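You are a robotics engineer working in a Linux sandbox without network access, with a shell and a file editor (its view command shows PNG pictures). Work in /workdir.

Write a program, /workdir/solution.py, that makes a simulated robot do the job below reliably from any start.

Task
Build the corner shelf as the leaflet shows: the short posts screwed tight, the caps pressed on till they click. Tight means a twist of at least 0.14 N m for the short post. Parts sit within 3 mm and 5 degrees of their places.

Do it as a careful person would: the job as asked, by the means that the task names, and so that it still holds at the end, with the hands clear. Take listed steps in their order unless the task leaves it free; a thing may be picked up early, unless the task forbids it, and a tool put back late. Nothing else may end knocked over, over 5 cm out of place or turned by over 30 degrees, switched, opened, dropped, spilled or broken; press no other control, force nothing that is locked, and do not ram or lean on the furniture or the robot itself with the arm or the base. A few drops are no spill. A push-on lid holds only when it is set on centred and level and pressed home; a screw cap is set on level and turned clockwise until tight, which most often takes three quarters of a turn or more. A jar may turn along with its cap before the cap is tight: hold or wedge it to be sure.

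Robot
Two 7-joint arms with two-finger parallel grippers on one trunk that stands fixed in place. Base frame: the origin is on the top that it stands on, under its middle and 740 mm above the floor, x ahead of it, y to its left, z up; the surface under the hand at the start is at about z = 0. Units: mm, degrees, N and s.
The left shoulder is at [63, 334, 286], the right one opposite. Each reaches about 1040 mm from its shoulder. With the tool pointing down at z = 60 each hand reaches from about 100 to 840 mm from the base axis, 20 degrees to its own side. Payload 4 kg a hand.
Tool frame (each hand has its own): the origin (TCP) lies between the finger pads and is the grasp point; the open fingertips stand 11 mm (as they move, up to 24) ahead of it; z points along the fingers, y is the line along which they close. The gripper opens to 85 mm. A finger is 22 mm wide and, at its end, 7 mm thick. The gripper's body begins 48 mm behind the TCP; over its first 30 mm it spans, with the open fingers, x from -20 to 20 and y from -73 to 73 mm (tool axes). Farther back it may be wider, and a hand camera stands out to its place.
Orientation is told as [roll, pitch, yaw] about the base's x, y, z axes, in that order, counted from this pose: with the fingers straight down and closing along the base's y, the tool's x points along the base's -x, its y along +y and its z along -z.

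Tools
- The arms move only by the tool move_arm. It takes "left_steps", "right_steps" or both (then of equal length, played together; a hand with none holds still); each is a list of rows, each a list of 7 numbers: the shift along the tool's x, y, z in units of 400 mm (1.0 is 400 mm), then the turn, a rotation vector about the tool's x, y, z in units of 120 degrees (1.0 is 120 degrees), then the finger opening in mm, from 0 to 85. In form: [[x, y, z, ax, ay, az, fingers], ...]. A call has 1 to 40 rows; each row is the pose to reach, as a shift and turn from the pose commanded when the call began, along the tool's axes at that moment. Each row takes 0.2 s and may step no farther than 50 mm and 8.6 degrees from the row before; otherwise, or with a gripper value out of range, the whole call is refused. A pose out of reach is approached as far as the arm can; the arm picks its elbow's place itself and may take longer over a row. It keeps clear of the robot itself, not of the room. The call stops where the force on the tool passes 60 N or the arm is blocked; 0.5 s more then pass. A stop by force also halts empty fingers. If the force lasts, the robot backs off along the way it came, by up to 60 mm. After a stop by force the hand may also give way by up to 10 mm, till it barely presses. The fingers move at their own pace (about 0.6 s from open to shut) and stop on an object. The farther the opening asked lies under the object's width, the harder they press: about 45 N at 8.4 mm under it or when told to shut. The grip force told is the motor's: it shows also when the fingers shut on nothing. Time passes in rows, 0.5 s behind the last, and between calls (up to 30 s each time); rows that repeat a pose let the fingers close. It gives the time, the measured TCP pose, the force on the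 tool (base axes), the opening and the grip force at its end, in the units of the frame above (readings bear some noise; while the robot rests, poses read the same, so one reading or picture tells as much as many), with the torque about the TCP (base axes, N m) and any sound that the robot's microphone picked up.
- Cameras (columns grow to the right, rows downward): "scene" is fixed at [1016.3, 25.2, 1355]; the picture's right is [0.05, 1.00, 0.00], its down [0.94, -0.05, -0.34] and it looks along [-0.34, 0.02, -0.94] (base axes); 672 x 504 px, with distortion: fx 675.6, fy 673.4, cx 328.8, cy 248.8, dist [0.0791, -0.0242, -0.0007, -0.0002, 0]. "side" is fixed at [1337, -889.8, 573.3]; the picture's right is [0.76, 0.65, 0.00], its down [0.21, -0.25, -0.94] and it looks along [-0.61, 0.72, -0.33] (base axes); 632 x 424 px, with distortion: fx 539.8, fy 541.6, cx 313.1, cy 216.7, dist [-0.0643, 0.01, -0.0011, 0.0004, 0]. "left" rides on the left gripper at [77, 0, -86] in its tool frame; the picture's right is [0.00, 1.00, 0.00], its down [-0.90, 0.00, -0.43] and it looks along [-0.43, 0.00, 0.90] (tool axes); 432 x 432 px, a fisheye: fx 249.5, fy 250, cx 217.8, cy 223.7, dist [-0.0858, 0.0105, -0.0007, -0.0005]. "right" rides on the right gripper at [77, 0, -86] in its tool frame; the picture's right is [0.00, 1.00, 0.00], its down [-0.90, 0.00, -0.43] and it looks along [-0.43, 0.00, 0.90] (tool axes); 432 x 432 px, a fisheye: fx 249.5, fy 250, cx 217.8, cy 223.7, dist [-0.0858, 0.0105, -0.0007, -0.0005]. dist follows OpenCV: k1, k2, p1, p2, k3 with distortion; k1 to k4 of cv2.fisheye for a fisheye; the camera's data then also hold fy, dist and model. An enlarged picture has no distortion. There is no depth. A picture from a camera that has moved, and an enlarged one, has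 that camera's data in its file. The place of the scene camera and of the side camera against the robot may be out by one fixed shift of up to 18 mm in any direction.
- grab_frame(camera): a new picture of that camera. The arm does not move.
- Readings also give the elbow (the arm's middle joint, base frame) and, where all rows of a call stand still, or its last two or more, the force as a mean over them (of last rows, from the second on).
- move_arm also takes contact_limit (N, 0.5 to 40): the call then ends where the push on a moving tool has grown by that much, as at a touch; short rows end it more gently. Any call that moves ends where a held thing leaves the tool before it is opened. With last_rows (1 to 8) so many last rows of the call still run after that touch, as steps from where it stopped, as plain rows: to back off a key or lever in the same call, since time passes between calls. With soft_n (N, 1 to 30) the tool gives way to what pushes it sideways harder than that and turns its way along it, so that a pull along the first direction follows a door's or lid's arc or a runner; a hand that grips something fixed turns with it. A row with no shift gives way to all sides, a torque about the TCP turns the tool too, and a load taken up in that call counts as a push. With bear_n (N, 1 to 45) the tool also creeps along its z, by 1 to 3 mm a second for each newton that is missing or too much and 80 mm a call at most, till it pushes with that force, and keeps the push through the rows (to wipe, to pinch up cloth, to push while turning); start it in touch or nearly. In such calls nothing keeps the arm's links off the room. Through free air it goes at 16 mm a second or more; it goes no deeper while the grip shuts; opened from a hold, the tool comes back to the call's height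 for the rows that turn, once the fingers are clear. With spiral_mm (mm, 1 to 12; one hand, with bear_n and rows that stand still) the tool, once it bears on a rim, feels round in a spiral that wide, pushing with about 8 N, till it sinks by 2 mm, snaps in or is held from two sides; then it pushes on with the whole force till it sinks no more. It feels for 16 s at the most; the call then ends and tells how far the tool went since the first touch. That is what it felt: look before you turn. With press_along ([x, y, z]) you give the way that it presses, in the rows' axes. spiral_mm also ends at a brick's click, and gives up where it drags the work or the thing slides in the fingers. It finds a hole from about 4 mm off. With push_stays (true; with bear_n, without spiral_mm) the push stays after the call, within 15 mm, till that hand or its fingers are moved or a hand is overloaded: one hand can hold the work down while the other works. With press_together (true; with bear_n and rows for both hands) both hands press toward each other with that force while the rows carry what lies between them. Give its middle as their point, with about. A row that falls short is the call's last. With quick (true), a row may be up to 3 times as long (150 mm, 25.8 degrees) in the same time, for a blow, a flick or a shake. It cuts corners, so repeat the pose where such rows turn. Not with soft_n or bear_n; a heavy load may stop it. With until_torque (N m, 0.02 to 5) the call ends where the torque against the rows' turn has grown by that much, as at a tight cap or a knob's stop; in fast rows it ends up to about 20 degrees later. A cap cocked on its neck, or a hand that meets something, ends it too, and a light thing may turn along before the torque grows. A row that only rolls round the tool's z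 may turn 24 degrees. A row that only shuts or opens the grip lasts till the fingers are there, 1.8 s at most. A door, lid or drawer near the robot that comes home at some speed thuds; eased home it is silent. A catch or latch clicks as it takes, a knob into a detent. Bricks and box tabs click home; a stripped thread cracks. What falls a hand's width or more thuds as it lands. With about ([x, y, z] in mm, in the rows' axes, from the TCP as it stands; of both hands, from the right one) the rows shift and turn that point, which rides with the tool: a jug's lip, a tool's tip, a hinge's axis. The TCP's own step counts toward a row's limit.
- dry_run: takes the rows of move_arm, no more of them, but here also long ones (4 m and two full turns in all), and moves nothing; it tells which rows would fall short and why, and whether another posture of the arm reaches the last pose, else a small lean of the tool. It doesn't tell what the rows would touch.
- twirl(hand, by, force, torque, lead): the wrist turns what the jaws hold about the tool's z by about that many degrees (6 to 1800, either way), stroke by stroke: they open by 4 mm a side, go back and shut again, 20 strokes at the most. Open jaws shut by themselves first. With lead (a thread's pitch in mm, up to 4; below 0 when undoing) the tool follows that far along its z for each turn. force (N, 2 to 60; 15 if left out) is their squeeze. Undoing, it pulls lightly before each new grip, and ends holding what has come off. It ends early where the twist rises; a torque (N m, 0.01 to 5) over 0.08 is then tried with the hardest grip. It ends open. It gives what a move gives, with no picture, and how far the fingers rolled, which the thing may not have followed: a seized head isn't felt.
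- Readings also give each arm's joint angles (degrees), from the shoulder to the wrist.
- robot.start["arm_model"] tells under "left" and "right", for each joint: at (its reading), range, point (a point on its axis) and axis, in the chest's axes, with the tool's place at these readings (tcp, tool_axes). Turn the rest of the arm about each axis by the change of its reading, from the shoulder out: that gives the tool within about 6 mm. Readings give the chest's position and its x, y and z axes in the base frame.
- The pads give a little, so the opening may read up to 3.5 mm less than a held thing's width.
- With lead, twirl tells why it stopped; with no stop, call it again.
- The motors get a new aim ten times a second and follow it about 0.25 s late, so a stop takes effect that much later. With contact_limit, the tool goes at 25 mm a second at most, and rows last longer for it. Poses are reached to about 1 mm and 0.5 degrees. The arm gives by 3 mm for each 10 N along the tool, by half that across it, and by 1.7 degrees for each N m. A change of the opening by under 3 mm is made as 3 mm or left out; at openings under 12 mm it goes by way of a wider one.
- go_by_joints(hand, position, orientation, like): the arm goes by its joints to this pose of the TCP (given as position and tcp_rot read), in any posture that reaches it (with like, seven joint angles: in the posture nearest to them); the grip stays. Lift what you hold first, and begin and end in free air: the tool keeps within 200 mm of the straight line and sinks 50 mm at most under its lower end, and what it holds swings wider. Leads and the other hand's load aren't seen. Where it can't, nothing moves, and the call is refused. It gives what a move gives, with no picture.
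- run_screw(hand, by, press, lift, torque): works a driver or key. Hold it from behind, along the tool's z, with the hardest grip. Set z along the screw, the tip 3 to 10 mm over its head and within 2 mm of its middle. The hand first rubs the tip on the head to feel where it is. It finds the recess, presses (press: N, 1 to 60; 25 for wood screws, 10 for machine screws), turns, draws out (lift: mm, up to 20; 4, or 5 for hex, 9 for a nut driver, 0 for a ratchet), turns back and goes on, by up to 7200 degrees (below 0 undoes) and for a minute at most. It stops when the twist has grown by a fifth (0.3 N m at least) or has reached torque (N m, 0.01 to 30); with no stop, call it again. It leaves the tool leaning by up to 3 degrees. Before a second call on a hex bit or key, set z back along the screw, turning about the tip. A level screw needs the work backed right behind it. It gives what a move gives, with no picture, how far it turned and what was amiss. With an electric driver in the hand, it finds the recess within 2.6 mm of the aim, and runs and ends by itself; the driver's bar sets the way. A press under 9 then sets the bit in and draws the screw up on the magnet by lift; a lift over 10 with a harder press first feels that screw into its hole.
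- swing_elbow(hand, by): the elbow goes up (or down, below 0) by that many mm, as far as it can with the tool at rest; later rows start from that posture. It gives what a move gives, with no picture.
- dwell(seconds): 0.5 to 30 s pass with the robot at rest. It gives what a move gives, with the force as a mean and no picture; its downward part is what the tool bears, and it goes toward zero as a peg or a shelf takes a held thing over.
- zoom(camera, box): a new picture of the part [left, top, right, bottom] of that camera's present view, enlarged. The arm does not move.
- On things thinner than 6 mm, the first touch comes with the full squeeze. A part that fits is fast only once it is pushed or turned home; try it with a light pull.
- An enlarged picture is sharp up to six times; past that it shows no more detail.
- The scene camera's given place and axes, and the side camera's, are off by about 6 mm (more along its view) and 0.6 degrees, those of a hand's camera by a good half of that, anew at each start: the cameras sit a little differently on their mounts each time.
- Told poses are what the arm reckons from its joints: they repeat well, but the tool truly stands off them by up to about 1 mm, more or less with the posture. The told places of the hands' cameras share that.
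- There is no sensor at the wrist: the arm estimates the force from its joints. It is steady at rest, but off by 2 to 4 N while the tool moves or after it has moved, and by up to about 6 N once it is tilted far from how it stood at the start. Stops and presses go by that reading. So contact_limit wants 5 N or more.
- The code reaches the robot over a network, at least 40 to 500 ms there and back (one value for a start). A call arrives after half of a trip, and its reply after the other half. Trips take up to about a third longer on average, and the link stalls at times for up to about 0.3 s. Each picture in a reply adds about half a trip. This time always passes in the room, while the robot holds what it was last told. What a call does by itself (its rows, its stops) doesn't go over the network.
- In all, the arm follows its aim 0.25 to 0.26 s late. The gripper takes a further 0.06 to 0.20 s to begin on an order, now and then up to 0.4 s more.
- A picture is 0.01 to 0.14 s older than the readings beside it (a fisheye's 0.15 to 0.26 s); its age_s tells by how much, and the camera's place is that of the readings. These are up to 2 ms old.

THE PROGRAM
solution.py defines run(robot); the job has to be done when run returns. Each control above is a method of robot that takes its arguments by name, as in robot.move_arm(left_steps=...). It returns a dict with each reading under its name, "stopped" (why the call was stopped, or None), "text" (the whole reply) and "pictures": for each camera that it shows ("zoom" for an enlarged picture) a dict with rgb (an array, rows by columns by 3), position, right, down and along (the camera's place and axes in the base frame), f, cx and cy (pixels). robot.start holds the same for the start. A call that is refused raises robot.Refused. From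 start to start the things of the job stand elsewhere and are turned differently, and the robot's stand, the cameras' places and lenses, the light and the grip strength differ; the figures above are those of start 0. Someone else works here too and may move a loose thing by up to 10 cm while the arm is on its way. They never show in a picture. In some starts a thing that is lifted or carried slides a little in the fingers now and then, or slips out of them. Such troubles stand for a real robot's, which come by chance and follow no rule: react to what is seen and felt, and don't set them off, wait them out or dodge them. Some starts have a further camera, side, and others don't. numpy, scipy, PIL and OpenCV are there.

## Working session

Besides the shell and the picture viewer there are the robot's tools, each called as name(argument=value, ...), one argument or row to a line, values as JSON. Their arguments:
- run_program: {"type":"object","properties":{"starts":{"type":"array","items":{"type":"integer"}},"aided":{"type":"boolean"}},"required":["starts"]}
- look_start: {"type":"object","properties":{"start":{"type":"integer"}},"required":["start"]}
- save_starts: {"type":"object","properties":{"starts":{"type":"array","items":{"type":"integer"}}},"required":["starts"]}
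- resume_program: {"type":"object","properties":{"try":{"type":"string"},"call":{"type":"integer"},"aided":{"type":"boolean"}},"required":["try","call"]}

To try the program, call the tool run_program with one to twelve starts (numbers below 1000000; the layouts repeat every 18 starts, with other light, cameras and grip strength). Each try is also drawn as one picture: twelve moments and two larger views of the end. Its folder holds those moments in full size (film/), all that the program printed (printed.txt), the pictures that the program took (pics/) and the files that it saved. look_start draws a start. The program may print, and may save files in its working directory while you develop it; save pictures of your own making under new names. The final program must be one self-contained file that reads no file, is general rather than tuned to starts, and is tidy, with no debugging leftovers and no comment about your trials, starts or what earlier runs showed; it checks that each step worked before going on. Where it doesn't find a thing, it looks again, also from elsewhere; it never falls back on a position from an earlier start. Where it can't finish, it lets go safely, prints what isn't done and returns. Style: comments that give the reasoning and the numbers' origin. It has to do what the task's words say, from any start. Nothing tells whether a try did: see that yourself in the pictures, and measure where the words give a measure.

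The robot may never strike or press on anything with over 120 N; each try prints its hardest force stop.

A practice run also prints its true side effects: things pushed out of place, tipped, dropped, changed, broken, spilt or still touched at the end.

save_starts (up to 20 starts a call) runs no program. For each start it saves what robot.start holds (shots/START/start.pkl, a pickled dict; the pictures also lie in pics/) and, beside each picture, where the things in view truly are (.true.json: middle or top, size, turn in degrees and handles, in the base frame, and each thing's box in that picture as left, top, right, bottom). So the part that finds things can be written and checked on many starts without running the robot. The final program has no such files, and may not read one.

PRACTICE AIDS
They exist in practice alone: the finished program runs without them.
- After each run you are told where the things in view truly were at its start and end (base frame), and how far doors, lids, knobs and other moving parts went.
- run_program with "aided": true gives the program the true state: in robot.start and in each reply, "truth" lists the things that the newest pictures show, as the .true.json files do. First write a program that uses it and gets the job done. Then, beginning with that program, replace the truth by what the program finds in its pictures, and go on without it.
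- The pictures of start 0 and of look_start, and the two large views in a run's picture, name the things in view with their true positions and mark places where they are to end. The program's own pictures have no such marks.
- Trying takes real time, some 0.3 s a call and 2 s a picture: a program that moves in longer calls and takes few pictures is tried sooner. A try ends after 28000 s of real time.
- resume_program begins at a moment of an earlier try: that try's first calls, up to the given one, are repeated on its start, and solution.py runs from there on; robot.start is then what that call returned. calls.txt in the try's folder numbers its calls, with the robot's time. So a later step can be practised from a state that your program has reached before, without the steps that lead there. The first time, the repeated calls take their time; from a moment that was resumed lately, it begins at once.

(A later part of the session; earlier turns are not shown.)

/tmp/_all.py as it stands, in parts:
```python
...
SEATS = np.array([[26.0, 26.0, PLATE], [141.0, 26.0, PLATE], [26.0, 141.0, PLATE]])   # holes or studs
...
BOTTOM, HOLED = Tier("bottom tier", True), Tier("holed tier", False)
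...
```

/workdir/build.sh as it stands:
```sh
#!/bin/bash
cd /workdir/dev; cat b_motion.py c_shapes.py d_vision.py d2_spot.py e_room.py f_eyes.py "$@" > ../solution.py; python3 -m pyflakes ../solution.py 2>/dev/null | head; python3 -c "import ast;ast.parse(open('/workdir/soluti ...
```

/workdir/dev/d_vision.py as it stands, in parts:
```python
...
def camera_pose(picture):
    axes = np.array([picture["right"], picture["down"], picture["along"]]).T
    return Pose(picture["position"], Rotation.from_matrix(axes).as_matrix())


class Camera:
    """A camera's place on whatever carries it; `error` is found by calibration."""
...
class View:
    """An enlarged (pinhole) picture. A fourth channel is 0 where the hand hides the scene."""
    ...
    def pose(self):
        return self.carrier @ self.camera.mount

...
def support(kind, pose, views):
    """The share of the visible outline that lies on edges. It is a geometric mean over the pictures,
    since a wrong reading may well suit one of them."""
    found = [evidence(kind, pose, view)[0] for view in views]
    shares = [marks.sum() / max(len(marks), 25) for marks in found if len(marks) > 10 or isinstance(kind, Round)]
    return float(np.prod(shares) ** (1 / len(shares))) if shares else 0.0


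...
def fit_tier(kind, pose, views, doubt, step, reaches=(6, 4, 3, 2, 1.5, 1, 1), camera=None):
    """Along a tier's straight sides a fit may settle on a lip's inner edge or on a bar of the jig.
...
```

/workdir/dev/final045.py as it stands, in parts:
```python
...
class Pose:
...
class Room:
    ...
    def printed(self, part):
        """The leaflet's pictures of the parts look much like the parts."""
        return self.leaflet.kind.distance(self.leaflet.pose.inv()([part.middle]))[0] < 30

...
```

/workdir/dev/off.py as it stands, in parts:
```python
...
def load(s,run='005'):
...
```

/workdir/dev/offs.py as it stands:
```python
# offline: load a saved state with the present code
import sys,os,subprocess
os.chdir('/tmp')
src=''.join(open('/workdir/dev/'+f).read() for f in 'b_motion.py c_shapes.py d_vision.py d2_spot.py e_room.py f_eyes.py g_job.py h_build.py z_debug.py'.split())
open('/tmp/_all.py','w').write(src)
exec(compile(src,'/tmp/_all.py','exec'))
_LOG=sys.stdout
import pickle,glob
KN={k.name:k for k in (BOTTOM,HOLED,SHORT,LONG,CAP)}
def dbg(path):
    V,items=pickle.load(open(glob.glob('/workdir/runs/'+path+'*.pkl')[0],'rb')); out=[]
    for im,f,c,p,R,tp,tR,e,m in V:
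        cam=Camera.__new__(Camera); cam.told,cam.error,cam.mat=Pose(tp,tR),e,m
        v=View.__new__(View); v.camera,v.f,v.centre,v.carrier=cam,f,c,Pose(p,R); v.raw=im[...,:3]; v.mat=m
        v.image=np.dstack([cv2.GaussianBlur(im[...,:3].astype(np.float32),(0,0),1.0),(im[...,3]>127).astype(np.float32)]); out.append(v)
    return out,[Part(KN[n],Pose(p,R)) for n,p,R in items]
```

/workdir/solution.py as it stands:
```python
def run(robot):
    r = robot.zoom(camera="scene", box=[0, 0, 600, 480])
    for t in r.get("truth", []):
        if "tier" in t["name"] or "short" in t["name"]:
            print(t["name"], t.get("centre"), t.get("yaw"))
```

```bash
cd /workdir && cp dev/final045.py solution.py && sed -n 1,75p dev/d_vision.py; ls runs/045_start603/pics | sed -n 1,12p | tr '\n' ' '; cat $(ls runs/045_start603/pics/*zoom.json | sed -n 100p)
```

```text
# ---------------------------------------------------------------------------------------------
# Vision: the outlines of the known shapes are fitted to the edges in enlarged pictures.
# ---------------------------------------------------------------------------------------------

def hull(pixels):
    return cv2.convexHull(pixels.astype(np.float32), returnPoints=False).ravel()


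def within(polygon, pixels):
    side = unit(np.roll(polygon, -1, 0) - polygon)
    off = pixels[:, None] - polygon
    return (side[:, 0] * off[..., 1] - side[:, 1] * off[..., 0] > 0).all(axis=1)


def outline(pieces, project, spacing):
    """Points on the silhouette of convex pieces, and their outward normals in the picture."""
    rims = [piece[hull(project(piece))] for piece in pieces]
    points, normals = [], []
    for rim in rims:
        loop = np.vstack([rim, rim[:1]])
        way = np.r_[0, np.cumsum(np.linalg.norm(np.diff(loop, axis=0), axis=1))]
        at = np.arange(spacing / 2, way[-1], spacing)
        k = np.searchsorted(way, at) - 1
        spots = loop[k] + (loop[k + 1] - loop[k]) * ((at - way[k]) / (way[k + 1] - way[k]))[:, None]
        outward = unit(np.diff(project(loop), axis=0))[k] @ [[0, -1], [1, 0]]
        free = np.ones(len(at), bool)
        for other in rims:
            if other is not rim:
                free &= ~within(project(other), project(spots) + 0.05 * outward)
        points.append(spots[free])
        normals.append(outward[free])
    return np.vstack(points), np.vstack(normals)


def camera_pose(picture):
    axes = np.array([picture["right"], picture["down"], picture["along"]]).T
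    return Pose(picture["position"], Rotation.from_matrix(axes).as_matrix())


class Camera:
    """A camera's place on whatever carries it; `error` is found by calibration."""

    def __init__(self, picture, told):
        self.told, self.error = told, np.zeros(6)
        self.mat = None     # how the board's grey-blue mat looks to this camera
        self.lens = {key: value for key, value in picture.items() if key != "rgb"}
        self.size = np.array(picture["rgb"].shape[1::-1])

    @property
    def mount(self):
        return self.told.nudged(self.error)

    def box(self, carrier, points):
        """The part of the camera's own (distorted) picture that holds the points."""
        lens = self.lens
        matrix = np.array([[lens["f"], 0, lens["cx"]], [0, lens.get("fy", lens["f"]), lens["cy"]], [0, 0, 1]])
        seen = (carrier @ self.mount).inv()(points)
        seen[:, 2] = np.maximum(seen[:, 2], 0.5 * np.hypot(*seen.T[:2]))
        model = cv2.fisheye if lens.get("model") == "fisheye" else cv2
        dist = np.array(lens.get("dist", np.zeros(4)), float)
        pixels = model.projectPoints(seen[None], np.zeros(3), np.zeros(3), matrix, dist)[0].reshape(-1, 2)
        # Past six times an enlarged picture gains nothing.
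        half = np.clip(np.ptp(pixels, axis=0), self.size / 6, self.size) / 2
        middle = np.clip((pixels.min(0) + pixels.max(0)) / 2, half, self.size - half)
        return [int(round(v)) for v in (*(middle - half), *(middle + half))]


class View:
    """An enlarged (pinhole) picture. A fourth channel is 0 where the hand hides the scene."""

    def __init__(self, picture, camera, carrier, opening=None):
        self.camera, self.carrier, self.mat = camera, carrier, camera.mat
        self.f, self.centre = picture["f"], vec(picture["cx"], picture["cy"])
000_left.json 000_left.png 000_right.json 000_right.png 000_scene.json 000_scene.png 000_side.json 000_side.png 007_zoom.json 007_zoom.png 012_zoom.json 012_zoom.png {"position": [490.0, 107.5, 502.9], "right": [-0.7101, -0.704, 0.0079], "down": [-0.6332, 0.6435, 0.4303], "along": [-0.308, 0.3006, -0.9027], "f": 1338.3, "cx": -66.0, "cy": 471.8, "age_s": 0.248}
```

```bash
cd /workdir && sed -n 75,100p dev/d_vision.py; cat > /tmp/t.py <<'EOF'
exec(open('/workdir/dev/offs.py').read())
import json
run='/workdir/runs/045_start603'
calls=[(int(l.split()[0]),l.split()[-1]) for l in open(run+'/calls.txt')]
zc=[c for c,k in calls if k=='zoom']
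pics=sorted(glob.glob(run+'/pics/*_zoom.png'),key=lambda p:int(p.split('/')[-1].split('_')[0]))
m=dict(zip(zc,pics))
def view(c):
    pic=json.load(open(m[c][:-3]+'json')); pic['rgb']=cv2.imread(m[c])[...,::-1].copy()
    cam=Camera(pic,Pose()); return View(pic,cam,camera_pose(pic))
trip=[c for c in zc if c+1 in m and c+2 in m and c-1 not in m and c+3 not in m]
for a,b in zip(trip,trip[1:]):
    if b-a<9 and a>440:
        V=[view(c+k) for c in (a,b) for k in range(3)]
        best=None
        for z in (105.0,209.0):
            p=fit_tier(HOLED,Pose((365,-20,z)),V,(4,4,4,1,1,2),5); s=support(HOLED,p,V)
            if best is None or s>best[0]: best=(s,p)
        print(a,'cam',V[0].pose.p,'sup %.2f'%best[0],best[1](SEATS)[:,:2].ravel(),'z %.1f'%best[1].p[2])
EOF
python3 /tmp/t.py
```

```text
        self.f, self.centre = picture["f"], vec(picture["cx"], picture["cy"])
        rgb = cv2.GaussianBlur(picture["rgb"].astype(np.float32), (0, 0), 1.0)
        self.image = np.dstack([rgb, np.ones_like(rgb[..., 0])])
        if opening is not None:
            for low, high, _ in gripper_boxes(opening)[:13]:
                self.hide(carrier(corners(np.subtract(low, 1.5), np.add(high, 1.5))))

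    @property
    def pose(self):
        return self.carrier @ self.camera.mount

    def pixels(self, seen):
        return seen[..., :2] / np.maximum(seen[..., 2:], 5) * self.f + self.centre

    def project(self, points):
        return self.pixels(self.pose.inv()(points))

    def hide(self, points):
        """Marks what a convex thing covers as unknown."""
        pixels = self.project(points)
        known = self.image[..., 3].copy()
        cv2.fillConvexPoly(known, pixels[hull(pixels)].astype(np.int32), 0)
        self.image[..., 3] = known

    def without(self, parts):
        """A copy in which these parts count as unknown, since they may hide others."""
442 cam [513.7 -19.3 224.3] sup 0.35 [390.    3.4 505.    3.7 389.8 118.4] z 105.0
450 cam [435.2 -20.8 429.8] sup 0.61 [389.9   3.2 504.9   3.4 389.7 118.2] z 106.4
497 cam [386.1 102.9 429.3] sup 0.58 [390.5   6.2 505.5   6.6 390.1 121.2] z 104.9
543 cam [435.9 125.5 430.5] sup 0.51 [390.1   3.2 505.1   3.7 389.7 118.2] z 106.8
871 cam [490.7  -2.7 430.6] sup 0.50 [390.4   6.4 505.4   6.8 390.  121.4] z 105.2
894 cam [435.8 126.6 429.7] sup 0.39 [389.7   3.2 504.7   3.2 389.6 118.2] z 105.9
1008 cam [382.6 104.3 429.9] sup 0.36 [390.2   6.5 505.2   7.3 389.3 121.5] z 105.1
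1014 cam [487.4  -1.2 430.8] sup 0.26 [392.7   6.2 507.7   7.1 391.8 121.2] z 102.8
1022 cam [438.5 -20.6 427. ] sup 0.30 [393.2   6.  508.2   6.6 392.5 121. ] z 102.4
1055 cam [513.4 -17.3 373.7] sup 0.10 [391.6   5.6 506.6   6.7 390.5 120.6] z 205.5
1062 cam [512.6 -15.3 328.5] sup 0.30 [392.4   5.9 507.4   6.7 391.5 120.8] z 203.8
1070 cam [489.7   3.  500.5] sup 0.49 [393.5   8.1 508.4   9.1 392.5 123.1] z 206.4
1130 cam [384.3   2.7 503.3] sup 0.56 [388.5   7.2 503.5   8.1 387.6 122.2] z 211.0
1189 cam [490.3   3.  500.3] sup 0.37 [394.9   8.2 509.9  10.3 392.8 123.2] z 206.7
1252 cam [490.  107.4 502.9] sup 0.48 [389.3   6.8 504.2   8.3 387.7 121.8] z 211.0
```

```bash
cd /workdir && ./build.sh g_job.py h_build.py && cmp solution.py dev/final045.py && cmp solution.py runs/045_start600/solution.py && echo same
```

```text
same
```

run_program(
  starts=[612,613,614,615,616,617,708,709,710,711,716,717],
)

```text
start 612: the program ran to its end; ended at 1595 s after 881 calls; force stops 0; side effects: none; picture: runs/050_start612/film.png
truly, at the start (base frame, mm): holed tier middle [450.0, -190.0, 53.0], turned 90.0 degrees; holed tier middle [450.0, 320.0, 53.0], turned 90.0 degrees; long post middle [600.0, 270.0, 72.0], turned 90.0 degrees; long post middle [600.0, 335.0, 72.0], turned 90.0 degrees; long post middle [600.0, 400.0, 72.0], turned 90.0 degrees; short post middle [465.0, -302.0, 27.0], turned 127.0 degrees; post cap middle [628.0, 197.0, 24.0], turned -46.0 degrees; short post middle [533.0, -339.0, 27.0], turned -96.0 degrees; post cap middle [566.0, 90.0, 24.0], turned 53.0 degrees; short post middle [659.0, -60.0, 27.0], turned 14.0 degrees; post cap middle [474.0, 190.0, 24.0], turned 154.0 degrees; studded bottom tier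 middle [450.0, 65.0, 32.0], turned 90.0 degrees; corner shelf leaflet middle [198.0, 64.0, 133.0], turned 89.0 degrees; seat cover middle [288.0, 669.0, 58.0], its own corners [[418.0, 786.0, 59.0], [170.0, 791.0, 59.0], [163.0, 559.0, 59.0], [411.0, 554.0, 59.0]], 100% lying open
truly, at the end (base frame, mm): holed tier middle [451.0, 65.0, 219.0], turned 90.0 degrees; holed tier middle [451.0, 65.0, 115.0], turned 90.0 degrees; long post middle [391.0, 121.0, 168.0], turned 68.0 degrees; long post middle [506.0, 7.0, 168.0], turned 56.0 degrees; long post middle [392.0, 7.0, 168.0], turned 53.0 degrees; short post middle [391.0, 122.0, 80.0], turned -75.0 degrees; post cap middle [392.0, 7.0, 225.0], turned -30.0 degrees; short post middle [506.0, 7.0, 80.0], turned -75.0 degrees; post cap middle [506.0, 7.0, 225.0], turned 166.0 degrees; short post middle [391.0, 7.0, 80.0], turned -46.0 degrees; post cap middle [391.0, 121.0, 225.0], turned -30.0 degrees; seat cover middle [288.0, 669.0, 58.0], its own corners [[418.0, 786.0, 59.0], [170.0, 791.0, 59.0], [163.0, 559.0, 59.0], [411.0, 554.0, 59.0]], 100% lying open; stool seat board middle [290.0, 670.0, 49.0], turned 180.0 degrees
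truly, parts that move: island right top drawer slides from 0 (shut) to 351 (open) mm: 0 at the start, 0 to 0 on the way, 0 at the end

start 613: the program ran to its end; ended at 1439 s after 823 calls; force stops 0; side effects: none; picture: runs/050_start613/film.png
truly, at the start (base frame, mm): holed tier middle [450.0, -190.0, 53.0], turned 90.0 degrees; holed tier middle [450.0, 320.0, 53.0], turned 90.0 degrees; long post middle [600.0, 270.0, 72.0], turned 90.0 degrees; long post middle [600.0, 335.0, 72.0], turned 90.0 degrees; long post middle [600.0, 400.0, 72.0], turned 90.0 degrees; short post middle [585.0, -126.0, 27.0], turned 118.0 degrees; post cap middle [479.0, 201.0, 24.0], turned -59.0 degrees; short post middle [650.0, -136.0, 27.0], turned 171.0 degrees; post cap middle [674.0, -55.0, 9.0], turned -153.0 degrees; short post middle [484.0, -326.0, 27.0], turned 88.0 degrees; post cap middle [491.0, -123.0, 24.0], turned 125.0 degrees; studded bottom tier middle [450.0, 65.0, 32.0], turned 90.0 degrees; corner shelf kit board middle [495.0, 65.0, 20.0], turned 90.0 degrees; corner shelf leaflet middle [183.0, 60.0, 133.0], turned 90.0 degrees
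truly, at the end (base frame, mm): holed tier middle [450.0, 66.0, 219.0], turned 90.0 degrees; holed tier middle [450.0, 65.0, 115.0], turned 90.0 degrees; long post middle [390.0, 122.0, 168.0], turned 65.0 degrees; long post middle [506.0, 7.0, 168.0], turned 53.0 degrees; long post middle [391.0, 6.0, 168.0], turned 50.0 degrees; short post middle [506.0, 7.0, 80.0], turned -106.0 degrees; post cap middle [506.0, 7.0, 225.0], turned 152.0 degrees; short post middle [391.0, 6.0, 80.0], turned -14.0 degrees; post cap middle [390.0, 122.0, 225.0], turned 43.0 degrees; short post middle [390.0, 121.0, 80.0], turned -75.0 degrees; post cap middle [391.0, 6.0, 225.0], turned 167.0 degrees; seat cover middle [288.0, 669.0, 58.0], its own corners [[418.0, 786.0, 59.0], [170.0, 791.0, 59.0], [163.0, 559.0, 59.0], [411.0, 554.0, 59.0]], 100% lying open; stool seat board middle [290.0, 670.0, 49.0], turned 180.0 degrees
truly, parts that move: first panel cam turns from 0 (shut) to 170 (open) degrees: -0 at the start, -0 to -0 on the way, -0 at the end; island right top drawer slides from 0 (shut) to 351 (open) mm: 0 at the start, 0 to 0 on the way, 0 at the end

start 614: the program ran to its end; ended at 1497 s after 825 calls; force stops 0; side effects: none; picture: runs/050_start614/film.png
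truly, at the start (base frame, mm): holed tier middle [450.0, -190.0, 53.0], turned 90.0 degrees; holed tier middle [450.0, 320.0, 53.0], turned 90.0 degrees; long post middle [600.0, 270.0, 72.0], turned 90.0 degrees; long post middle [600.0, 335.0, 72.0], turned 90.0 degrees; long post middle [600.0, 400.0, 72.0], turned 90.0 degrees; short post middle [692.0, -137.0, 15.0], turned -43.0 degrees; post cap middle [609.0, 212.0, 24.0], turned 17.0 degrees; short post middle [538.0, -51.0, 27.0], turned 163.0 degrees; post cap middle [479.0, -64.0, 24.0], turned 116.0 degrees; short post middle [599.0, -332.0, 27.0], turned 98.0 degrees; post cap middle [515.0, 178.0, 24.0], turned 90.0 degrees; studded bottom tier middle [450.0, 65.0, 32.0], turned 90.0 degrees; corner shelf leaflet middle [178.0, 63.0, 133.0], turned 90.0 degrees; corner shelf kit board middle [495.0, 65.0, 20.0], turned 90.0 degrees
truly, at the end (base frame, mm): holed tier middle [451.0, 65.0, 219.0], turned 90.0 degrees; holed tier middle [451.0, 64.0, 115.0], turned 90.0 degrees; long post middle [391.0, 120.0, 168.0], turned 57.0 degrees; long post middle [506.0, 5.0, 168.0], turned 49.0 degrees; long post middle [391.0, 5.0, 168.0], turned 46.0 degrees; short post middle [391.0, 121.0, 80.0], turned -40.0 degrees; post cap middle [391.0, 120.0, 225.0], turned 1.0 degrees; short post middle [506.0, 6.0, 80.0], turned -74.0 degrees; post cap middle [506.0, 5.0, 225.0], turned 115.0 degrees; short post middle [391.0, 6.0, 80.0], turned -21.0 degrees; post cap middle [391.0, 5.0, 225.0], turned -14.0 degrees; seat cover middle [289.0, 669.0, 58.0], its own corners [[418.0, 786.0, 59.0], [170.0, 791.0, 59.0], [163.0, 558.0, 59.0], [411.0, 554.0, 59.0]], 100% lying open; stool seat board middle [290.0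, 670.0, 49.0], turned 180.0 degrees
truly, parts that move: first panel cam turns from 0 (shut) to 170 (open) degrees: -0 at the start, -0 to -0 on the way, -0 at the end; island right top drawer slides from 0 (shut) to 351 (open) mm: 0 at the start, 0 to 0 on the way, 0 at the end

start 615: the program ran to its end; ended at 1450 s after 858 calls; force stops 0; side effects: none; picture: runs/050_start615/film.png
truly, at the start (base frame, mm): holed tier middle [450.0, -190.0, 53.0], turned 90.0 degrees; holed tier middle [450.0, 320.0, 53.0], turned 90.0 degrees; long post middle [600.0, 270.0, 72.0], turned 90.0 degrees; long post middle [600.0, 335.0, 72.0], turned 90.0 degrees; long post middle [600.0, 400.0, 72.0], turned 90.0 degrees; short post middle [594.0, 53.0, 27.0], turned -137.0 degrees; post cap middle [682.0, 86.0, 9.0], turned 13.0 degrees; short post middle [520.0, -325.0, 27.0], turned -135.0 degrees; post cap middle [675.0, 329.0, 9.0], turned 130.0 degrees; short post middle [624.0, -363.0, 18.0], turned -59.0 degrees; post cap middle [524.0, 414.0, 24.0], turned -75.0 degrees; studded bottom tier middle [450.0, 65.0, 32.0], turned 90.0 degrees; corner shelf leaflet middle [184.0, 53.0, 133.0], turned 92.0 degrees; corner shelf kit board middle [495.0, 65.0, 20.0], turned 90.0 degrees; seat cover middle [289.0, 669.0, 58.0], its own corners [[418.0, 786.0, 59.0], [170.0, 791.0, 59.0], [163.0, 558.0, 59.0], [411.0, 554.0, 59.0]], 100% lying open; stool seat board middle [290.0, 670.0, 49.0], turned 180.0 degrees
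truly, at the end (base frame, mm): holed tier middle [451.0, 65.0, 219.0], turned 90.0 degrees; holed tier middle [451.0, 66.0, 115.0], turned 90.0 degrees; long post middle [391.0, 7.0, 168.0], turned 56.0 degrees; long post middle [506.0, 6.0, 168.0], turned 57.0 degrees; long post middle [392.0, 121.0, 168.0], turned 53.0 degrees; short post middle [391.0, 122.0, 80.0], turned 44.0 degrees; post cap middle [392.0, 121.0, 225.0], turned 0.0 degrees; short post middle [391.0, 7.0, 80.0], turned -15.0 degrees; post cap middle [391.0, 7.0, 225.0], turned 148.0 degrees; short post middle [506.0, 7.0, 80.0], turned -106.0 degrees; post cap middle [506.0, 6.0, 225.0], turned -27.0 degrees; seat cover middle [289.0, 669.0, 58.0], its own corners [[418.0, 786.0, 59.0], [170.0, 791.0, 59.0], [163.0, 558.0, 59.0], [411.0, 554.0, 59.0]], 100% lying open; stool seat board middle [290.0, 670.0, 49.0], turned 180.0 degrees
truly, parts that move: island right top drawer slides from 0 (shut) to 351 (open) mm: 0 at the start, 0 to 0 on the way, 0 at the end

start 616: the program ran to its end; ended at 1610 s after 817 calls; force stops 0; side effects: none; picture: runs/050_start616/film.png
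truly, at the start (base frame, mm): holed tier middle [450.0, -240.0, 53.0], turned 90.0 degrees; holed tier middle [450.0, 270.0, 53.0], turned 90.0 degrees; long post middle [600.0, 220.0, 72.0], turned 90.0 degrees; long post middle [600.0, 285.0, 72.0], turned 90.0 degrees; long post middle [600.0, 350.0, 72.0], turned 90.0 degrees; short post middle [604.0, -380.0, 27.0], turned 80.0 degrees; post cap middle [614.0, 136.0, 24.0], turned -147.0 degrees; short post middle [593.0, -106.0, 27.0], turned -161.0 degrees; post cap middle [547.0, 231.0, 24.0], turned 103.0 degrees; short post middle [529.0, -108.0, 27.0], turned 100.0 degrees; post cap middle [683.0, 384.0, 9.0], turned -121.0 degrees; studded bottom tier middle [450.0, 15.0, 32.0], turned 90.0 degrees; corner shelf leaflet middle [172.0, 0.0, 133.0], turned 86.0 degrees; corner shelf kit board middle [495.0, 15.0, 20.0], turned 90.0 degrees; seat cover middle [289.0, 619.0, 58.0], its own corners [[418.0, 736.0, 59.0], [170.0, 741.0, 59.0], [163.0, 508.0, 59.0], [411.0, 504.0, 59.0]], 100% lying open; stool seat board middle [290.0, 620.0, 49.0], turned 180.0 degrees
truly, at the end (base frame, mm): holed tier middle [450.0, 14.0, 219.0], turned 90.0 degrees; holed tier middle [450.0, 15.0, 115.0], turned 89.0 degrees; long post middle [391.0, 70.0, 168.0], turned 73.0 degrees; long post middle [506.0, -45.0, 168.0], turned 44.0 degrees; long post middle [391.0, -44.0, 168.0], turned 45.0 degrees; short post middle [391.0, -44.0, 80.0], turned -30.0 degrees; post cap middle [391.0, 70.0, 225.0], turned -166.0 degrees; short post middle [506.0, -45.0, 80.0], turned -90.0 degrees; post cap middle [391.0, -44.0, 225.0], turned -46.0 degrees; short post middle [391.0, 71.0, 80.0], turned -109.0 degrees; post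 cap middle [506.0, -45.0, 225.0], turned 179.0 degrees; seat cover middle [289.0, 619.0, 58.0], its own corners [[418.0, 736.0, 59.0], [170.0, 741.0, 59.0], [163.0, 508.0, 59.0], [411.0, 504.0, 59.0]], 100% lying open; stool seat board middle [290.0, 620.0, 49.0], turned 180.0 degrees
truly, parts that move: first panel cam turns from 0 (shut) to 170 (open) degrees: -0 at the start, -0 to -0 on the way, -0 at the end

start 617: the program ran to its end; ended at 1611 s after 832 calls; force stops 0; side effects: none; picture: runs/050_start617/film.png
truly, at the start (base frame, mm): holed tier middle [400.0, -240.0, 53.0], turned 90.0 degrees; holed tier middle [400.0, 270.0, 53.0], turned 90.0 degrees; long post middle [550.0, 220.0, 72.0], turned 90.0 degrees; long post middle [550.0, 285.0, 72.0], turned 90.0 degrees; long post middle [550.0, 350.0, 72.0], turned 90.0 degrees; short post middle [631.0, -236.0, 12.0], turned -87.0 degrees; post cap middle [582.0, 101.0, 24.0], turned 149.0 degrees; short post middle [532.0, -206.0, 27.0], turned -31.0 degrees; post cap middle [562.0, -96.0, 24.0], turned -23.0 degrees; short post middle [633.0, -44.0, 12.0], turned 105.0 degrees; post cap middle [488.0, -146.0, 24.0], turned -67.0 degrees; studded bottom tier middle [400.0, 15.0, 32.0], turned 90.0 degrees; corner shelf kit board middle [445.0, 15.0, 20.0], turned 90.0 degrees; corner shelf leaflet middle [160.0, 15.0, 133.0], turned 90.0 degrees
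truly, at the end (base frame, mm): holed tier middle [399.0, 16.0, 219.0], turned 90.0 degrees; holed tier middle [399.0, 15.0, 115.0], turned 90.0 degrees; long post middle [340.0, 72.0, 168.0], turned 61.0 degrees; long post middle [455.0, -43.0, 168.0], turned 44.0 degrees; long post middle [340.0, -44.0, 168.0], turned 54.0 degrees; short post middle [340.0, 71.0, 80.0], turned -70.0 degrees; post cap middle [340.0, -44.0, 225.0], turned 167.0 degrees; short post middle [455.0, -43.0, 80.0], turned -104.0 degrees; post cap middle [340.0, 72.0, 225.0], turned -82.0 degrees; short post middle [340.0, -44.0, 80.0], turned 46.0 degrees; post cap middle [455.0, -43.0, 225.0], turned -61.0 degrees; seat cover middle [239.0, 619.0, 58.0], its own corners [[368.0, 736.0, 59.0], [120.0, 741.0, 59.0], [113.0, 508.0, 59.0], [361.0, 504.0, 59.0]], 100% lying open; stool seat board middle [240.0, 620.0, 49.0], turned 180.0 degrees
truly, parts that move: island right top drawer slides from 0 (shut) to 351 (open) mm: 0 at the start, 0 to 0 on the way, 0 at the end

start 708: the program ran to its end; ended at 1684 s after 1028 calls; force stops 0; side effects: none; picture: runs/050_start708/film.png
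truly, at the start (base frame, mm): holed tier middle [450.0, -290.0, 53.0], turned 90.0 degrees; holed tier middle [450.0, 220.0, 53.0], turned 90.0 degrees; long post middle [600.0, 170.0, 72.0], turned 90.0 degrees; long post middle [600.0, 235.0, 72.0], turned 90.0 degrees; long post middle [600.0, 300.0, 72.0], turned 90.0 degrees; short post middle [683.0, -201.0, 15.0], turned -57.0 degrees; post cap middle [535.0, -393.0, 24.0], turned -132.0 degrees; short post middle [646.0, -428.0, 27.0], turned 88.0 degrees; post cap middle [685.0, -105.0, 9.0], turned -160.0 degrees; short post middle [562.0, -163.0, 27.0], turned 142.0 degrees; post cap middle [554.0, 167.0, 24.0], turned -52.0 degrees; studded bottom tier middle [450.0, -35.0, 32.0], turned 90.0 degrees; corner shelf kit board middle [495.0, -35.0, 20.0], turned 90.0 degrees; corner shelf leaflet middle [194.0, -37.0, 133.0], turned 92.0 degrees
truly, at the end (base frame, mm): holed tier middle [450.0, -34.0, 219.0], turned 90.0 degrees; holed tier middle [449.0, -35.0, 115.0], turned 90.0 degrees; long post middle [390.0, 21.0, 168.0], turned 74.0 degrees; long post middle [505.0, -94.0, 168.0], turned 126.0 degrees; long post middle [390.0, -93.0, 168.0], turned 44.0 degrees; short post middle [390.0, -94.0, 80.0], turned -45.0 degrees; post cap middle [390.0, -93.0, 225.0], turned 0.0 degrees; short post middle [390.0, 21.0, 80.0], turned -44.0 degrees; post cap middle [390.0, 21.0, 225.0], turned 61.0 degrees; short post middle [505.0, -94.0, 80.0], turned -170.0 degrees; post cap middle [505.0, -94.0, 225.0], turned -31.0 degrees; seat cover middle [289.0, 569.0, 58.0], its own corners [[418.0, 686.0, 59.0], [170.0, 691.0, 59.0], [163.0, 458.0, 59.0], [411.0, 454.0, 59.0]], 100% lying open; stool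 seat board middle [290.0, 570.0, 49.0], turned 180.0 degrees
truly, parts that move: island right top drawer slides from 0 (shut) to 351 (open) mm: 0 at the start, 0 to 0 on the way, 0 at the end

start 709: the program ran to its end; ended at 1635 s after 876 calls; force stops 0; side effects: none; picture: runs/050_start709/film.png
truly, at the start (base frame, mm): holed tier middle [450.0, -190.0, 53.0], turned 90.0 degrees; holed tier middle [450.0, 320.0, 53.0], turned 90.0 degrees; long post middle [600.0, 270.0, 72.0], turned 90.0 degrees; long post middle [600.0, 335.0, 72.0], turned 90.0 degrees; long post middle [600.0, 400.0, 72.0], turned 90.0 degrees; short post middle [487.0, -55.0, 27.0], turned 95.0 degrees; post cap middle [513.0, -130.0, 24.0], turned -173.0 degrees; short post middle [616.0, -279.0, 27.0], turned 162.0 degrees; post cap middle [677.0, 244.0, 9.0], turned 153.0 degrees; short post middle [705.0, 83.0, 12.0], turned 91.0 degrees; post cap middle [548.0, 191.0, 24.0], turned 45.0 degrees; corner shelf leaflet middle [193.0, 54.0, 133.0], turned 93.0 degrees; studded bottom tier middle [450.0, 65.0, 32.0], turned 90.0 degrees; corner shelf kit board middle [495.0, 65.0, 20.0], turned 90.0 degrees
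truly, at the end (base frame, mm): holed tier middle [450.0, 65.0, 219.0], turned 90.0 degrees; holed tier middle [450.0, 65.0, 115.0], turned 90.0 degrees; long post middle [505.0, 5.0, 168.0], turned 67.0 degrees; long post middle [390.0, 6.0, 168.0], turned 47.0 degrees; long post middle [391.0, 121.0, 168.0], turned 47.0 degrees; short post middle [391.0, 121.0, 80.0], turned -75.0 degrees; post cap middle [391.0, 121.0, 225.0], turned -166.0 degrees; short post middle [505.0, 6.0, 80.0], turned -105.0 degrees; post cap middle [390.0, 6.0, 225.0], turned -135.0 degrees; short post middle [390.0, 6.0, 80.0], turned 15.0 degrees; post cap middle [505.0, 5.0, 225.0], turned 109.0 degrees; seat cover middle [289.0, 669.0, 58.0], its own corners [[418.0, 786.0, 59.0], [170.0, 791.0, 59.0], [163.0, 558.0, 59.0], [411.0, 554.0, 59.0]], 100% lying open; stool seat board middle [290.0, 670.0, 49.0], turned 180.0 degrees
truly, parts that move: first panel cam turns from 0 (shut) to 170 (open) degrees: -0 at the start, -0 to -0 on the way, -0 at the end; island right top drawer slides from 0 (shut) to 351 (open) mm: 0 at the start, 0 to 0 on the way, 0 at the end

start 710: the program ran to its end; ended at 1737 s after 831 calls; force stops 0; side effects: none; picture: runs/050_start710/film.png
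truly, at the start (base frame, mm): holed tier middle [450.0, -190.0, 53.0], turned 90.0 degrees; holed tier middle [450.0, 320.0, 53.0], turned 90.0 degrees; long post middle [600.0, 270.0, 72.0], turned 90.0 degrees; long post middle [600.0, 335.0, 72.0], turned 90.0 degrees; long post middle [600.0, 400.0, 72.0], turned 90.0 degrees; short post middle [678.0, -92.0, 12.0], turned -14.0 degrees; post cap middle [624.0, -39.0, 24.0], turned -65.0 degrees; short post middle [501.0, -62.0, 27.0], turned 92.0 degrees; post cap middle [572.0, 83.0, 24.0], turned 117.0 degrees; short post middle [646.0, 63.0, 27.0], turned 163.0 degrees; post cap middle [600.0, 227.0, 24.0], turned -86.0 degrees; corner shelf leaflet middle [195.0, 48.0, 133.0], turned 91.0 degrees; studded bottom tier middle [450.0, 65.0, 32.0], turned 90.0 degrees; corner shelf kit board middle [495.0, 65.0, 20.0], turned 90.0 degrees
truly, at the end (base frame, mm): holed tier middle [451.0, 65.0, 219.0], turned 91.0 degrees; holed tier middle [451.0, 64.0, 115.0], turned 90.0 degrees; long post middle [507.0, 7.0, 168.0], turned 64.0 degrees; long post middle [392.0, 5.0, 168.0], turned 53.0 degrees; long post middle [391.0, 120.0, 168.0], turned 43.0 degrees; short post middle [507.0, 6.0, 80.0], turned -103.0 degrees; post cap middle [507.0, 7.0, 225.0], turned -31.0 degrees; short post middle [391.0, 121.0, 80.0], turned -75.0 degrees; post cap middle [391.0, 120.0, 225.0], turned -43.0 degrees; short post middle [392.0, 6.0, 80.0], turned 44.0 degrees; post cap middle [392.0, 5.0, 225.0], turned -168.0 degrees; seat cover middle [288.0, 669.0, 58.0], its own corners [[418.0, 786.0, 59.0], [170.0, 791.0, 59.0], [163.0, 559.0, 59.0], [411.0, 554.0, 59.0]], 100% lying open; stool seat board middle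 [290.0, 670.0, 49.0], turned 180.0 degrees
truly, parts that move: island right top drawer slides from 0 (shut) to 351 (open) mm: 0 at the start, 0 to 0 on the way, 0 at the end

start 711: the program ran to its end; ended at 1661 s after 860 calls; force stops 0; side effects: none; picture: runs/050_start711/film.png
truly, at the start (base frame, mm): holed tier middle [450.0, -190.0, 53.0], turned 90.0 degrees; holed tier middle [450.0, 320.0, 53.0], turned 90.0 degrees; long post middle [600.0, 270.0, 72.0], turned 90.0 degrees; long post middle [600.0, 335.0, 72.0], turned 90.0 degrees; long post middle [600.0, 400.0, 72.0], turned 90.0 degrees; short post middle [608.0, -22.0, 27.0], turned 158.0 degrees; post cap middle [669.0, 65.0, 15.0], turned -46.0 degrees; short post middle [682.0, -272.0, 16.0], turned -65.0 degrees; post cap middle [555.0, 230.0, 24.0], turned 54.0 degrees; short post middle [571.0, -92.0, 27.0], turned 102.0 degrees; post cap middle [645.0, -172.0, 24.0], turned 35.0 degrees; studded bottom tier middle [450.0, 65.0, 32.0], turned 90.0 degrees; corner shelf leaflet middle [172.0, 55.0, 133.0], turned 89.0 degrees; corner shelf kit board middle [495.0, 65.0, 20.0], turned 90.0 degrees
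truly, at the end (base frame, mm): holed tier middle [450.0, 65.0, 115.0], turned 90.0 degrees; holed tier middle [450.0, 65.0, 219.0], turned 90.0 degrees; long post middle [390.0, 6.0, 168.0], turned 52.0 degrees; long post middle [506.0, 6.0, 168.0], turned 56.0 degrees; long post middle [391.0, 121.0, 168.0], turned 47.0 degrees; short post middle [390.0, 121.0, 80.0], turned -45.0 degrees; post cap middle [391.0, 121.0, 225.0], turned -44.0 degrees; short post middle [391.0, 6.0, 80.0], turned -42.0 degrees; post cap middle [390.0, 6.0, 225.0], turned 172.0 degrees; short post middle [506.0, 6.0, 80.0], turned -51.0 degrees; post cap middle [506.0, 6.0, 225.0], turned 79.0 degrees; seat cover middle [289.0, 669.0, 58.0], its own corners [[418.0, 786.0, 59.0], [170.0, 791.0, 59.0], [163.0, 558.0, 59.0], [411.0, 554.0, 59.0]], 100% lying open; stool seat board middle [290.0, 670.0, 49.0], turned 180.0 degrees
truly, parts that move: first panel cam turns from 0 (shut) to 170 (open) degrees: -0 at the start, -0 to -0 on the way, -0 at the end

start 716: the program ran to its end; ended at 1762 s after 902 calls; force stops 0; side effects: none; picture: runs/050_start716/film.png
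truly, at the start (base frame, mm): holed tier middle [450.0, -190.0, 53.0], turned 90.0 degrees; holed tier middle [450.0, 320.0, 53.0], turned 90.0 degrees; long post middle [600.0, 270.0, 72.0], turned 90.0 degrees; long post middle [600.0, 335.0, 72.0], turned 90.0 degrees; long post middle [600.0, 400.0, 72.0], turned 90.0 degrees; short post middle [641.0, -307.0, 27.0], turned 149.0 degrees; post cap middle [685.0, -191.0, 9.0], turned 24.0 degrees; short post middle [576.0, -166.0, 27.0], turned 48.0 degrees; post cap middle [569.0, 165.0, 24.0], turned 7.0 degrees; short post middle [550.0, -321.0, 27.0], turned 113.0 degrees; post cap middle [616.0, 174.0, 24.0], turned 81.0 degrees; seat cover middle [288.0, 669.0, 58.0], its own corners [[418.0, 786.0, 59.0], [170.0, 791.0, 59.0], [163.0, 559.0, 59.0], [411.0, 554.0, 59.0]], 100% lying open; stool seat board middle [290.0, 670.0, 49.0], turned 180.0 degrees; studded bottom tier middle [450.0, 65.0, 32.0], turned 90.0 degrees; corner shelf kit board middle [495.0, 65.0, 20.0], turned 90.0 degrees; corner shelf leaflet middle [168.0, 21.0, 133.0], turned 89.0 degrees
truly, at the end (base frame, mm): holed tier middle [450.0, 65.0, 219.0], turned 90.0 degrees; holed tier middle [450.0, 66.0, 115.0], turned 90.0 degrees; long post middle [391.0, 121.0, 168.0], turned 57.0 degrees; long post middle [505.0, 6.0, 168.0], turned 46.0 degrees; long post middle [391.0, 6.0, 168.0], turned 45.0 degrees; short post middle [390.0, 6.0, 80.0], turned -15.0 degrees; post cap middle [391.0, 121.0, 225.0], turned -16.0 degrees; short post middle [505.0, 6.0, 80.0], turned -135.0 degrees; post cap middle [391.0, 6.0, 225.0], turned -153.0 degrees; short post middle [390.0, 121.0, 80.0], turned -1.0 degrees; post cap middle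 [505.0, 6.0, 225.0], turned 128.0 degrees; seat cover middle [288.0, 669.0, 58.0], its own corners [[418.0, 786.0, 59.0], [170.0, 791.0, 59.0], [163.0, 559.0, 59.0], [411.0, 554.0, 59.0]], 100% lying open; stool seat board middle [290.0, 670.0, 49.0], turned 180.0 degrees
truly, parts that move: island right top drawer slides from 0 (shut) to 351 (open) mm: 0 at the start, 0 to 0 on the way, 0 at the end

start 717: the program ran to its end; ended at 1657 s after 836 calls; force stops 0; side effects: none; picture: runs/050_start717/film.png
truly, at the start (base frame, mm): holed tier middle [450.0, -190.0, 53.0], turned 90.0 degrees; holed tier middle [450.0, 320.0, 53.0], turned 90.0 degrees; long post middle [600.0, 270.0, 72.0], turned 90.0 degrees; long post middle [600.0, 335.0, 72.0], turned 90.0 degrees; long post middle [600.0, 400.0, 72.0], turned 90.0 degrees; short post middle [565.0, -267.0, 27.0], turned 47.0 degrees; post cap middle [579.0, 20.0, 24.0], turned 166.0 degrees; short post middle [568.0, -381.0, 12.0], turned -87.0 degrees; post cap middle [697.0, 53.0, 9.0], turned -101.0 degrees; short post middle [629.0, -139.0, 27.0], turned -129.0 degrees; post cap middle [641.0, 152.0, 24.0], turned 6.0 degrees; corner shelf leaflet middle [195.0, 55.0, 133.0], turned 89.0 degrees; studded bottom tier middle [450.0, 65.0, 32.0], turned 90.0 degrees; corner shelf kit board middle [495.0, 65.0, 20.0], turned 90.0 degrees
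truly, at the end (base frame, mm): holed tier middle [449.0, 66.0, 219.0], turned 90.0 degrees; holed tier middle [450.0, 66.0, 115.0], turned 90.0 degrees; long post middle [390.0, 122.0, 168.0], turned 62.0 degrees; long post middle [505.0, 7.0, 168.0], turned 55.0 degrees; long post middle [390.0, 6.0, 168.0], turned 50.0 degrees; short post middle [390.0, 121.0, 80.0], turned -74.0 degrees; post cap middle [505.0, 7.0, 225.0], turned -90.0 degrees; short post middle [390.0, 6.0, 80.0], turned 167.0 degrees; post cap middle [390.0, 122.0, 225.0], turned -13.0 degrees; short post middle [505.0, 7.0, 80.0], turned -99.0 degrees; post cap middle [390.0, 6.0, 225.0], turned 32.0 degrees; seat cover middle [289.0, 669.0, 58.0], its own corners [[418.0, 786.0, 59.0], [170.0, 791.0, 59.0], [163.0, 558.0, 59.0], [411.0, 554.0, 59.0]], 100% lying open; stool seat board middle [290.0, 670.0, 49.0], turned 180.0 degrees
truly, parts that move: first panel cam turns from 0 (shut) to 170 (open) degrees: -0 at the start, -0 to -0 on the way, -0 at the end; island right top drawer slides from 0 (shut) to 351 (open) mm: 0 at the start, 0 to 0 on the way, 0 at the end
```

```bash
cd /workdir && python3 - <<'EOF'
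import glob,itertools
for d in sorted(glob.glob('runs/045_start*')+glob.glob('runs/050_start*')):
    L=[l.split() for l in open(d+'/calls.txt')]
    groups=[]
    for k,g in itertools.groupby(L,key=lambda l:l[-1]):
        g=list(g)
        if k=='zoom' and len(g)>=4: groups.append((int(g[0][0]),int(float(g[0][1])),len(g)))
    tw=sum(l[-1]=='twirl' for l in L)
    print(d[5:], 'printed',len(open(d+'/printed.txt').read()),'twirls',tw,'fresh looks',[g for g in groups if g[0]>130])
EOF
cmp solution.py runs/050_start717/solution.py && echo same; python3 -m pyflakes solution.py; awk 'length>120' solution.py | wc -l; grep -n -i "print(\|trial\|earlier run\|start [0-9]\|debug\|todo\|pickle\|open(" solution.py
```

```text
045_start600 printed 0 twirls 9 fresh looks [(525, 1181, 4), (543, 1206, 4)]
045_start601 printed 0 twirls 9 fresh looks []
045_start602 printed 0 twirls 9 fresh looks []
045_start603 printed 0 twirls 9 fresh looks [(536, 1201, 4), (554, 1224, 4), (887, 1748, 4), (905, 1771, 4)]
045_start604 printed 0 twirls 9 fresh looks []
045_start605 printed 0 twirls 9 fresh looks []
045_start606 printed 0 twirls 9 fresh looks []
045_start607 printed 0 twirls 9 fresh looks []
045_start608 printed 0 twirls 9 fresh looks []
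045_start609 printed 0 twirls 9 fresh looks [(649, 1536, 4), (667, 1562, 4)]
045_start610 printed 0 twirls 9 fresh looks []
045_start611 printed 0 twirls 9 fresh looks []
050_start612 printed 0 twirls 9 fresh looks []
050_start613 printed 0 twirls 9 fresh looks []
050_start614 printed 0 twirls 9 fresh looks []
050_start615 printed 0 twirls 9 fresh looks []
050_start616 printed 0 twirls 9 fresh looks []
050_start617 printed 0 twirls 9 fresh looks []
050_start708 printed 0 twirls 9 fresh looks [(230, 425, 4), (248, 442, 4), (695, 1255, 4), (713, 1273, 4), (808, 1401, 4), (826, 1417, 4)]
050_start709 printed 0 twirls 9 fresh looks []
050_start710 printed 0 twirls 9 fresh looks []
050_start711 printed 0 twirls 9 fresh looks []
050_start716 printed 0 twirls 9 fresh looks [(695, 1432, 4), (713, 1453, 4)]
050_start717 printed 0 twirls 9 fresh looks []
same
0
2065:        print(f"Not done: {', '.join(place.kind.name for place in job.to_do)}. Last trouble: {trouble}")
python3.13: No module named pyflakes
```

```bash
cd /workdir && python3 - <<'EOF'
import glob,cv2,numpy as np,itertools
cases=[('045_start600',525),('045_start603',536),('045_start603',887),('045_start609',649),('050_start708',230),('050_start708',695),('050_start708',808),('050_start716',695)]
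cols=[]
for run,c in cases:
    L=[l.split() for l in open(f'runs/{run}/calls.txt')]
    zc=[int(l[0]) for l in L if l[-1]=='zoom']
    pics=sorted(glob.glob(f'runs/{run}/pics/*_zoom.png'),key=lambda p:int(p.split('/')[-1].split('_')[0]))
    m=dict(zip(zc,pics)); prev=[z for z in zc if z<c][-3:]
    print(run,c,prev,''.join({'move_arm':'m','dry_run':'d','dwell':'w','zoom':'Z'}.get(l[-1],'?') for l in L[c-36:c-1]))
    ims=[cv2.resize(cv2.imread(m[z]),(160,160),interpolation=cv2.INTER_AREA) for z in prev]
    col=np.vstack(ims); cv2.putText(col,f'{run[-3:]}@{c}',(2,14),0,0.5,(0,0,255),1); cols.append(col)
cv2.imwrite('/tmp/m.png',np.hstack(cols))
EOF
```

```text
045_start600 525 [498, 502, 507] mwZZZdmwZdmwZmdmwZmmmmmmdmdmwmmmdmw
045_start603 536 [509, 513, 519] mwZZZdmwZdmwZmdmmwZmmmmmdmdmwmmmdmw
045_start603 887 [877, 878, 879] mdmwZwZmmmmmmmmmdmwZZZdmwZZZwmmmdmw
045_start609 649 [628, 632, 638] mwZZZdmwZZZdmwZdmwZmdmmwZmmmwmmmdmw
050_start708 230 [208, 212, 217] wZZZdmwZZZdmwZdmwZmdmwZmmmmmwmmmdmw
050_start708 695 [677, 678, 679] mwZZZdmwZdmwZmdmwZZZmmmmmmdmwmmmdmw
050_start708 808 [791, 795, 800] mdmwZZZdmwZZZdmdmwZdmwZmdmwZwmmmdmw
050_start716 695 [677, 681, 687] dmwZZZdmwZZZdmdmwZdmwZmdmmwZwmmmdmw
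```

View /tmp/m.png

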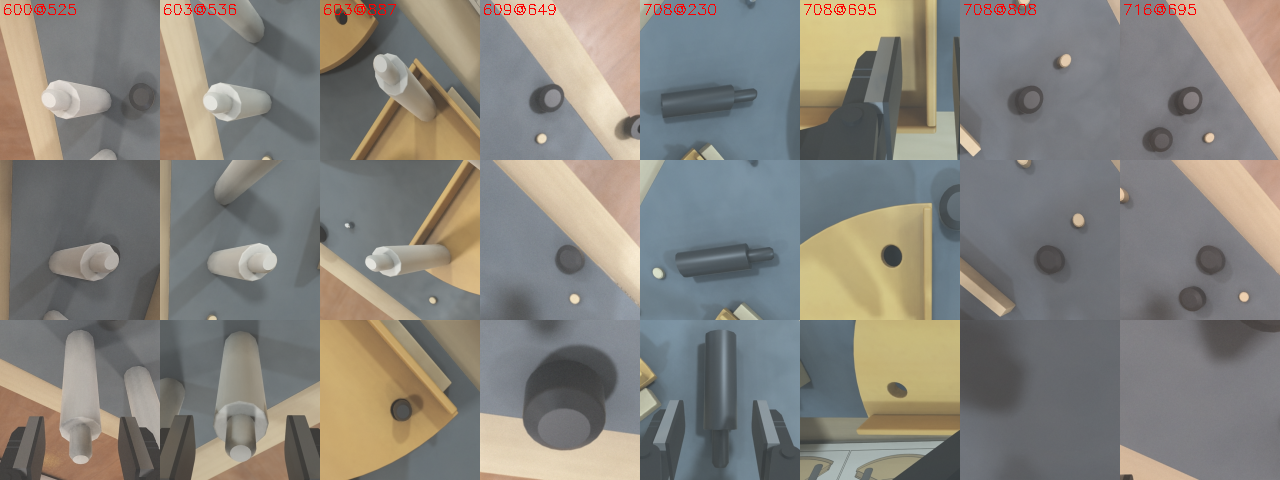

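```bash
cd /workdir && python3 - <<'EOF'
import glob,cv2,numpy as np
cases=[('045_start600',525),('045_start603',536),('045_start603',887),('050_start708',230),('050_start708',695)]
rows=[]
for run,c in cases:
    L=[l.split() for l in open(f'runs/{run}/calls.txt')]
    zc=[int(l[0]) for l in L if l[-1]=='zoom']
    pics=sorted(glob.glob(f'runs/{run}/pics/*_zoom.png'),key=lambda p:int(p.split('/')[-1].split('_')[0]))
    m=dict(zip(zc,pics))
    row=np.hstack([cv2.resize(cv2.imread(m[c+k]),(250,230),interpolation=cv2.INTER_AREA) for k in range(4)])
    cv2.putText(row,f'{run[-3:]}@{c}',(2,14),0,0.5,(0,0,255),1); rows.append(row)
cv2.imwrite('/tmp/m.png',np.vstack(rows))
EOF
```

```text
(no output)
```

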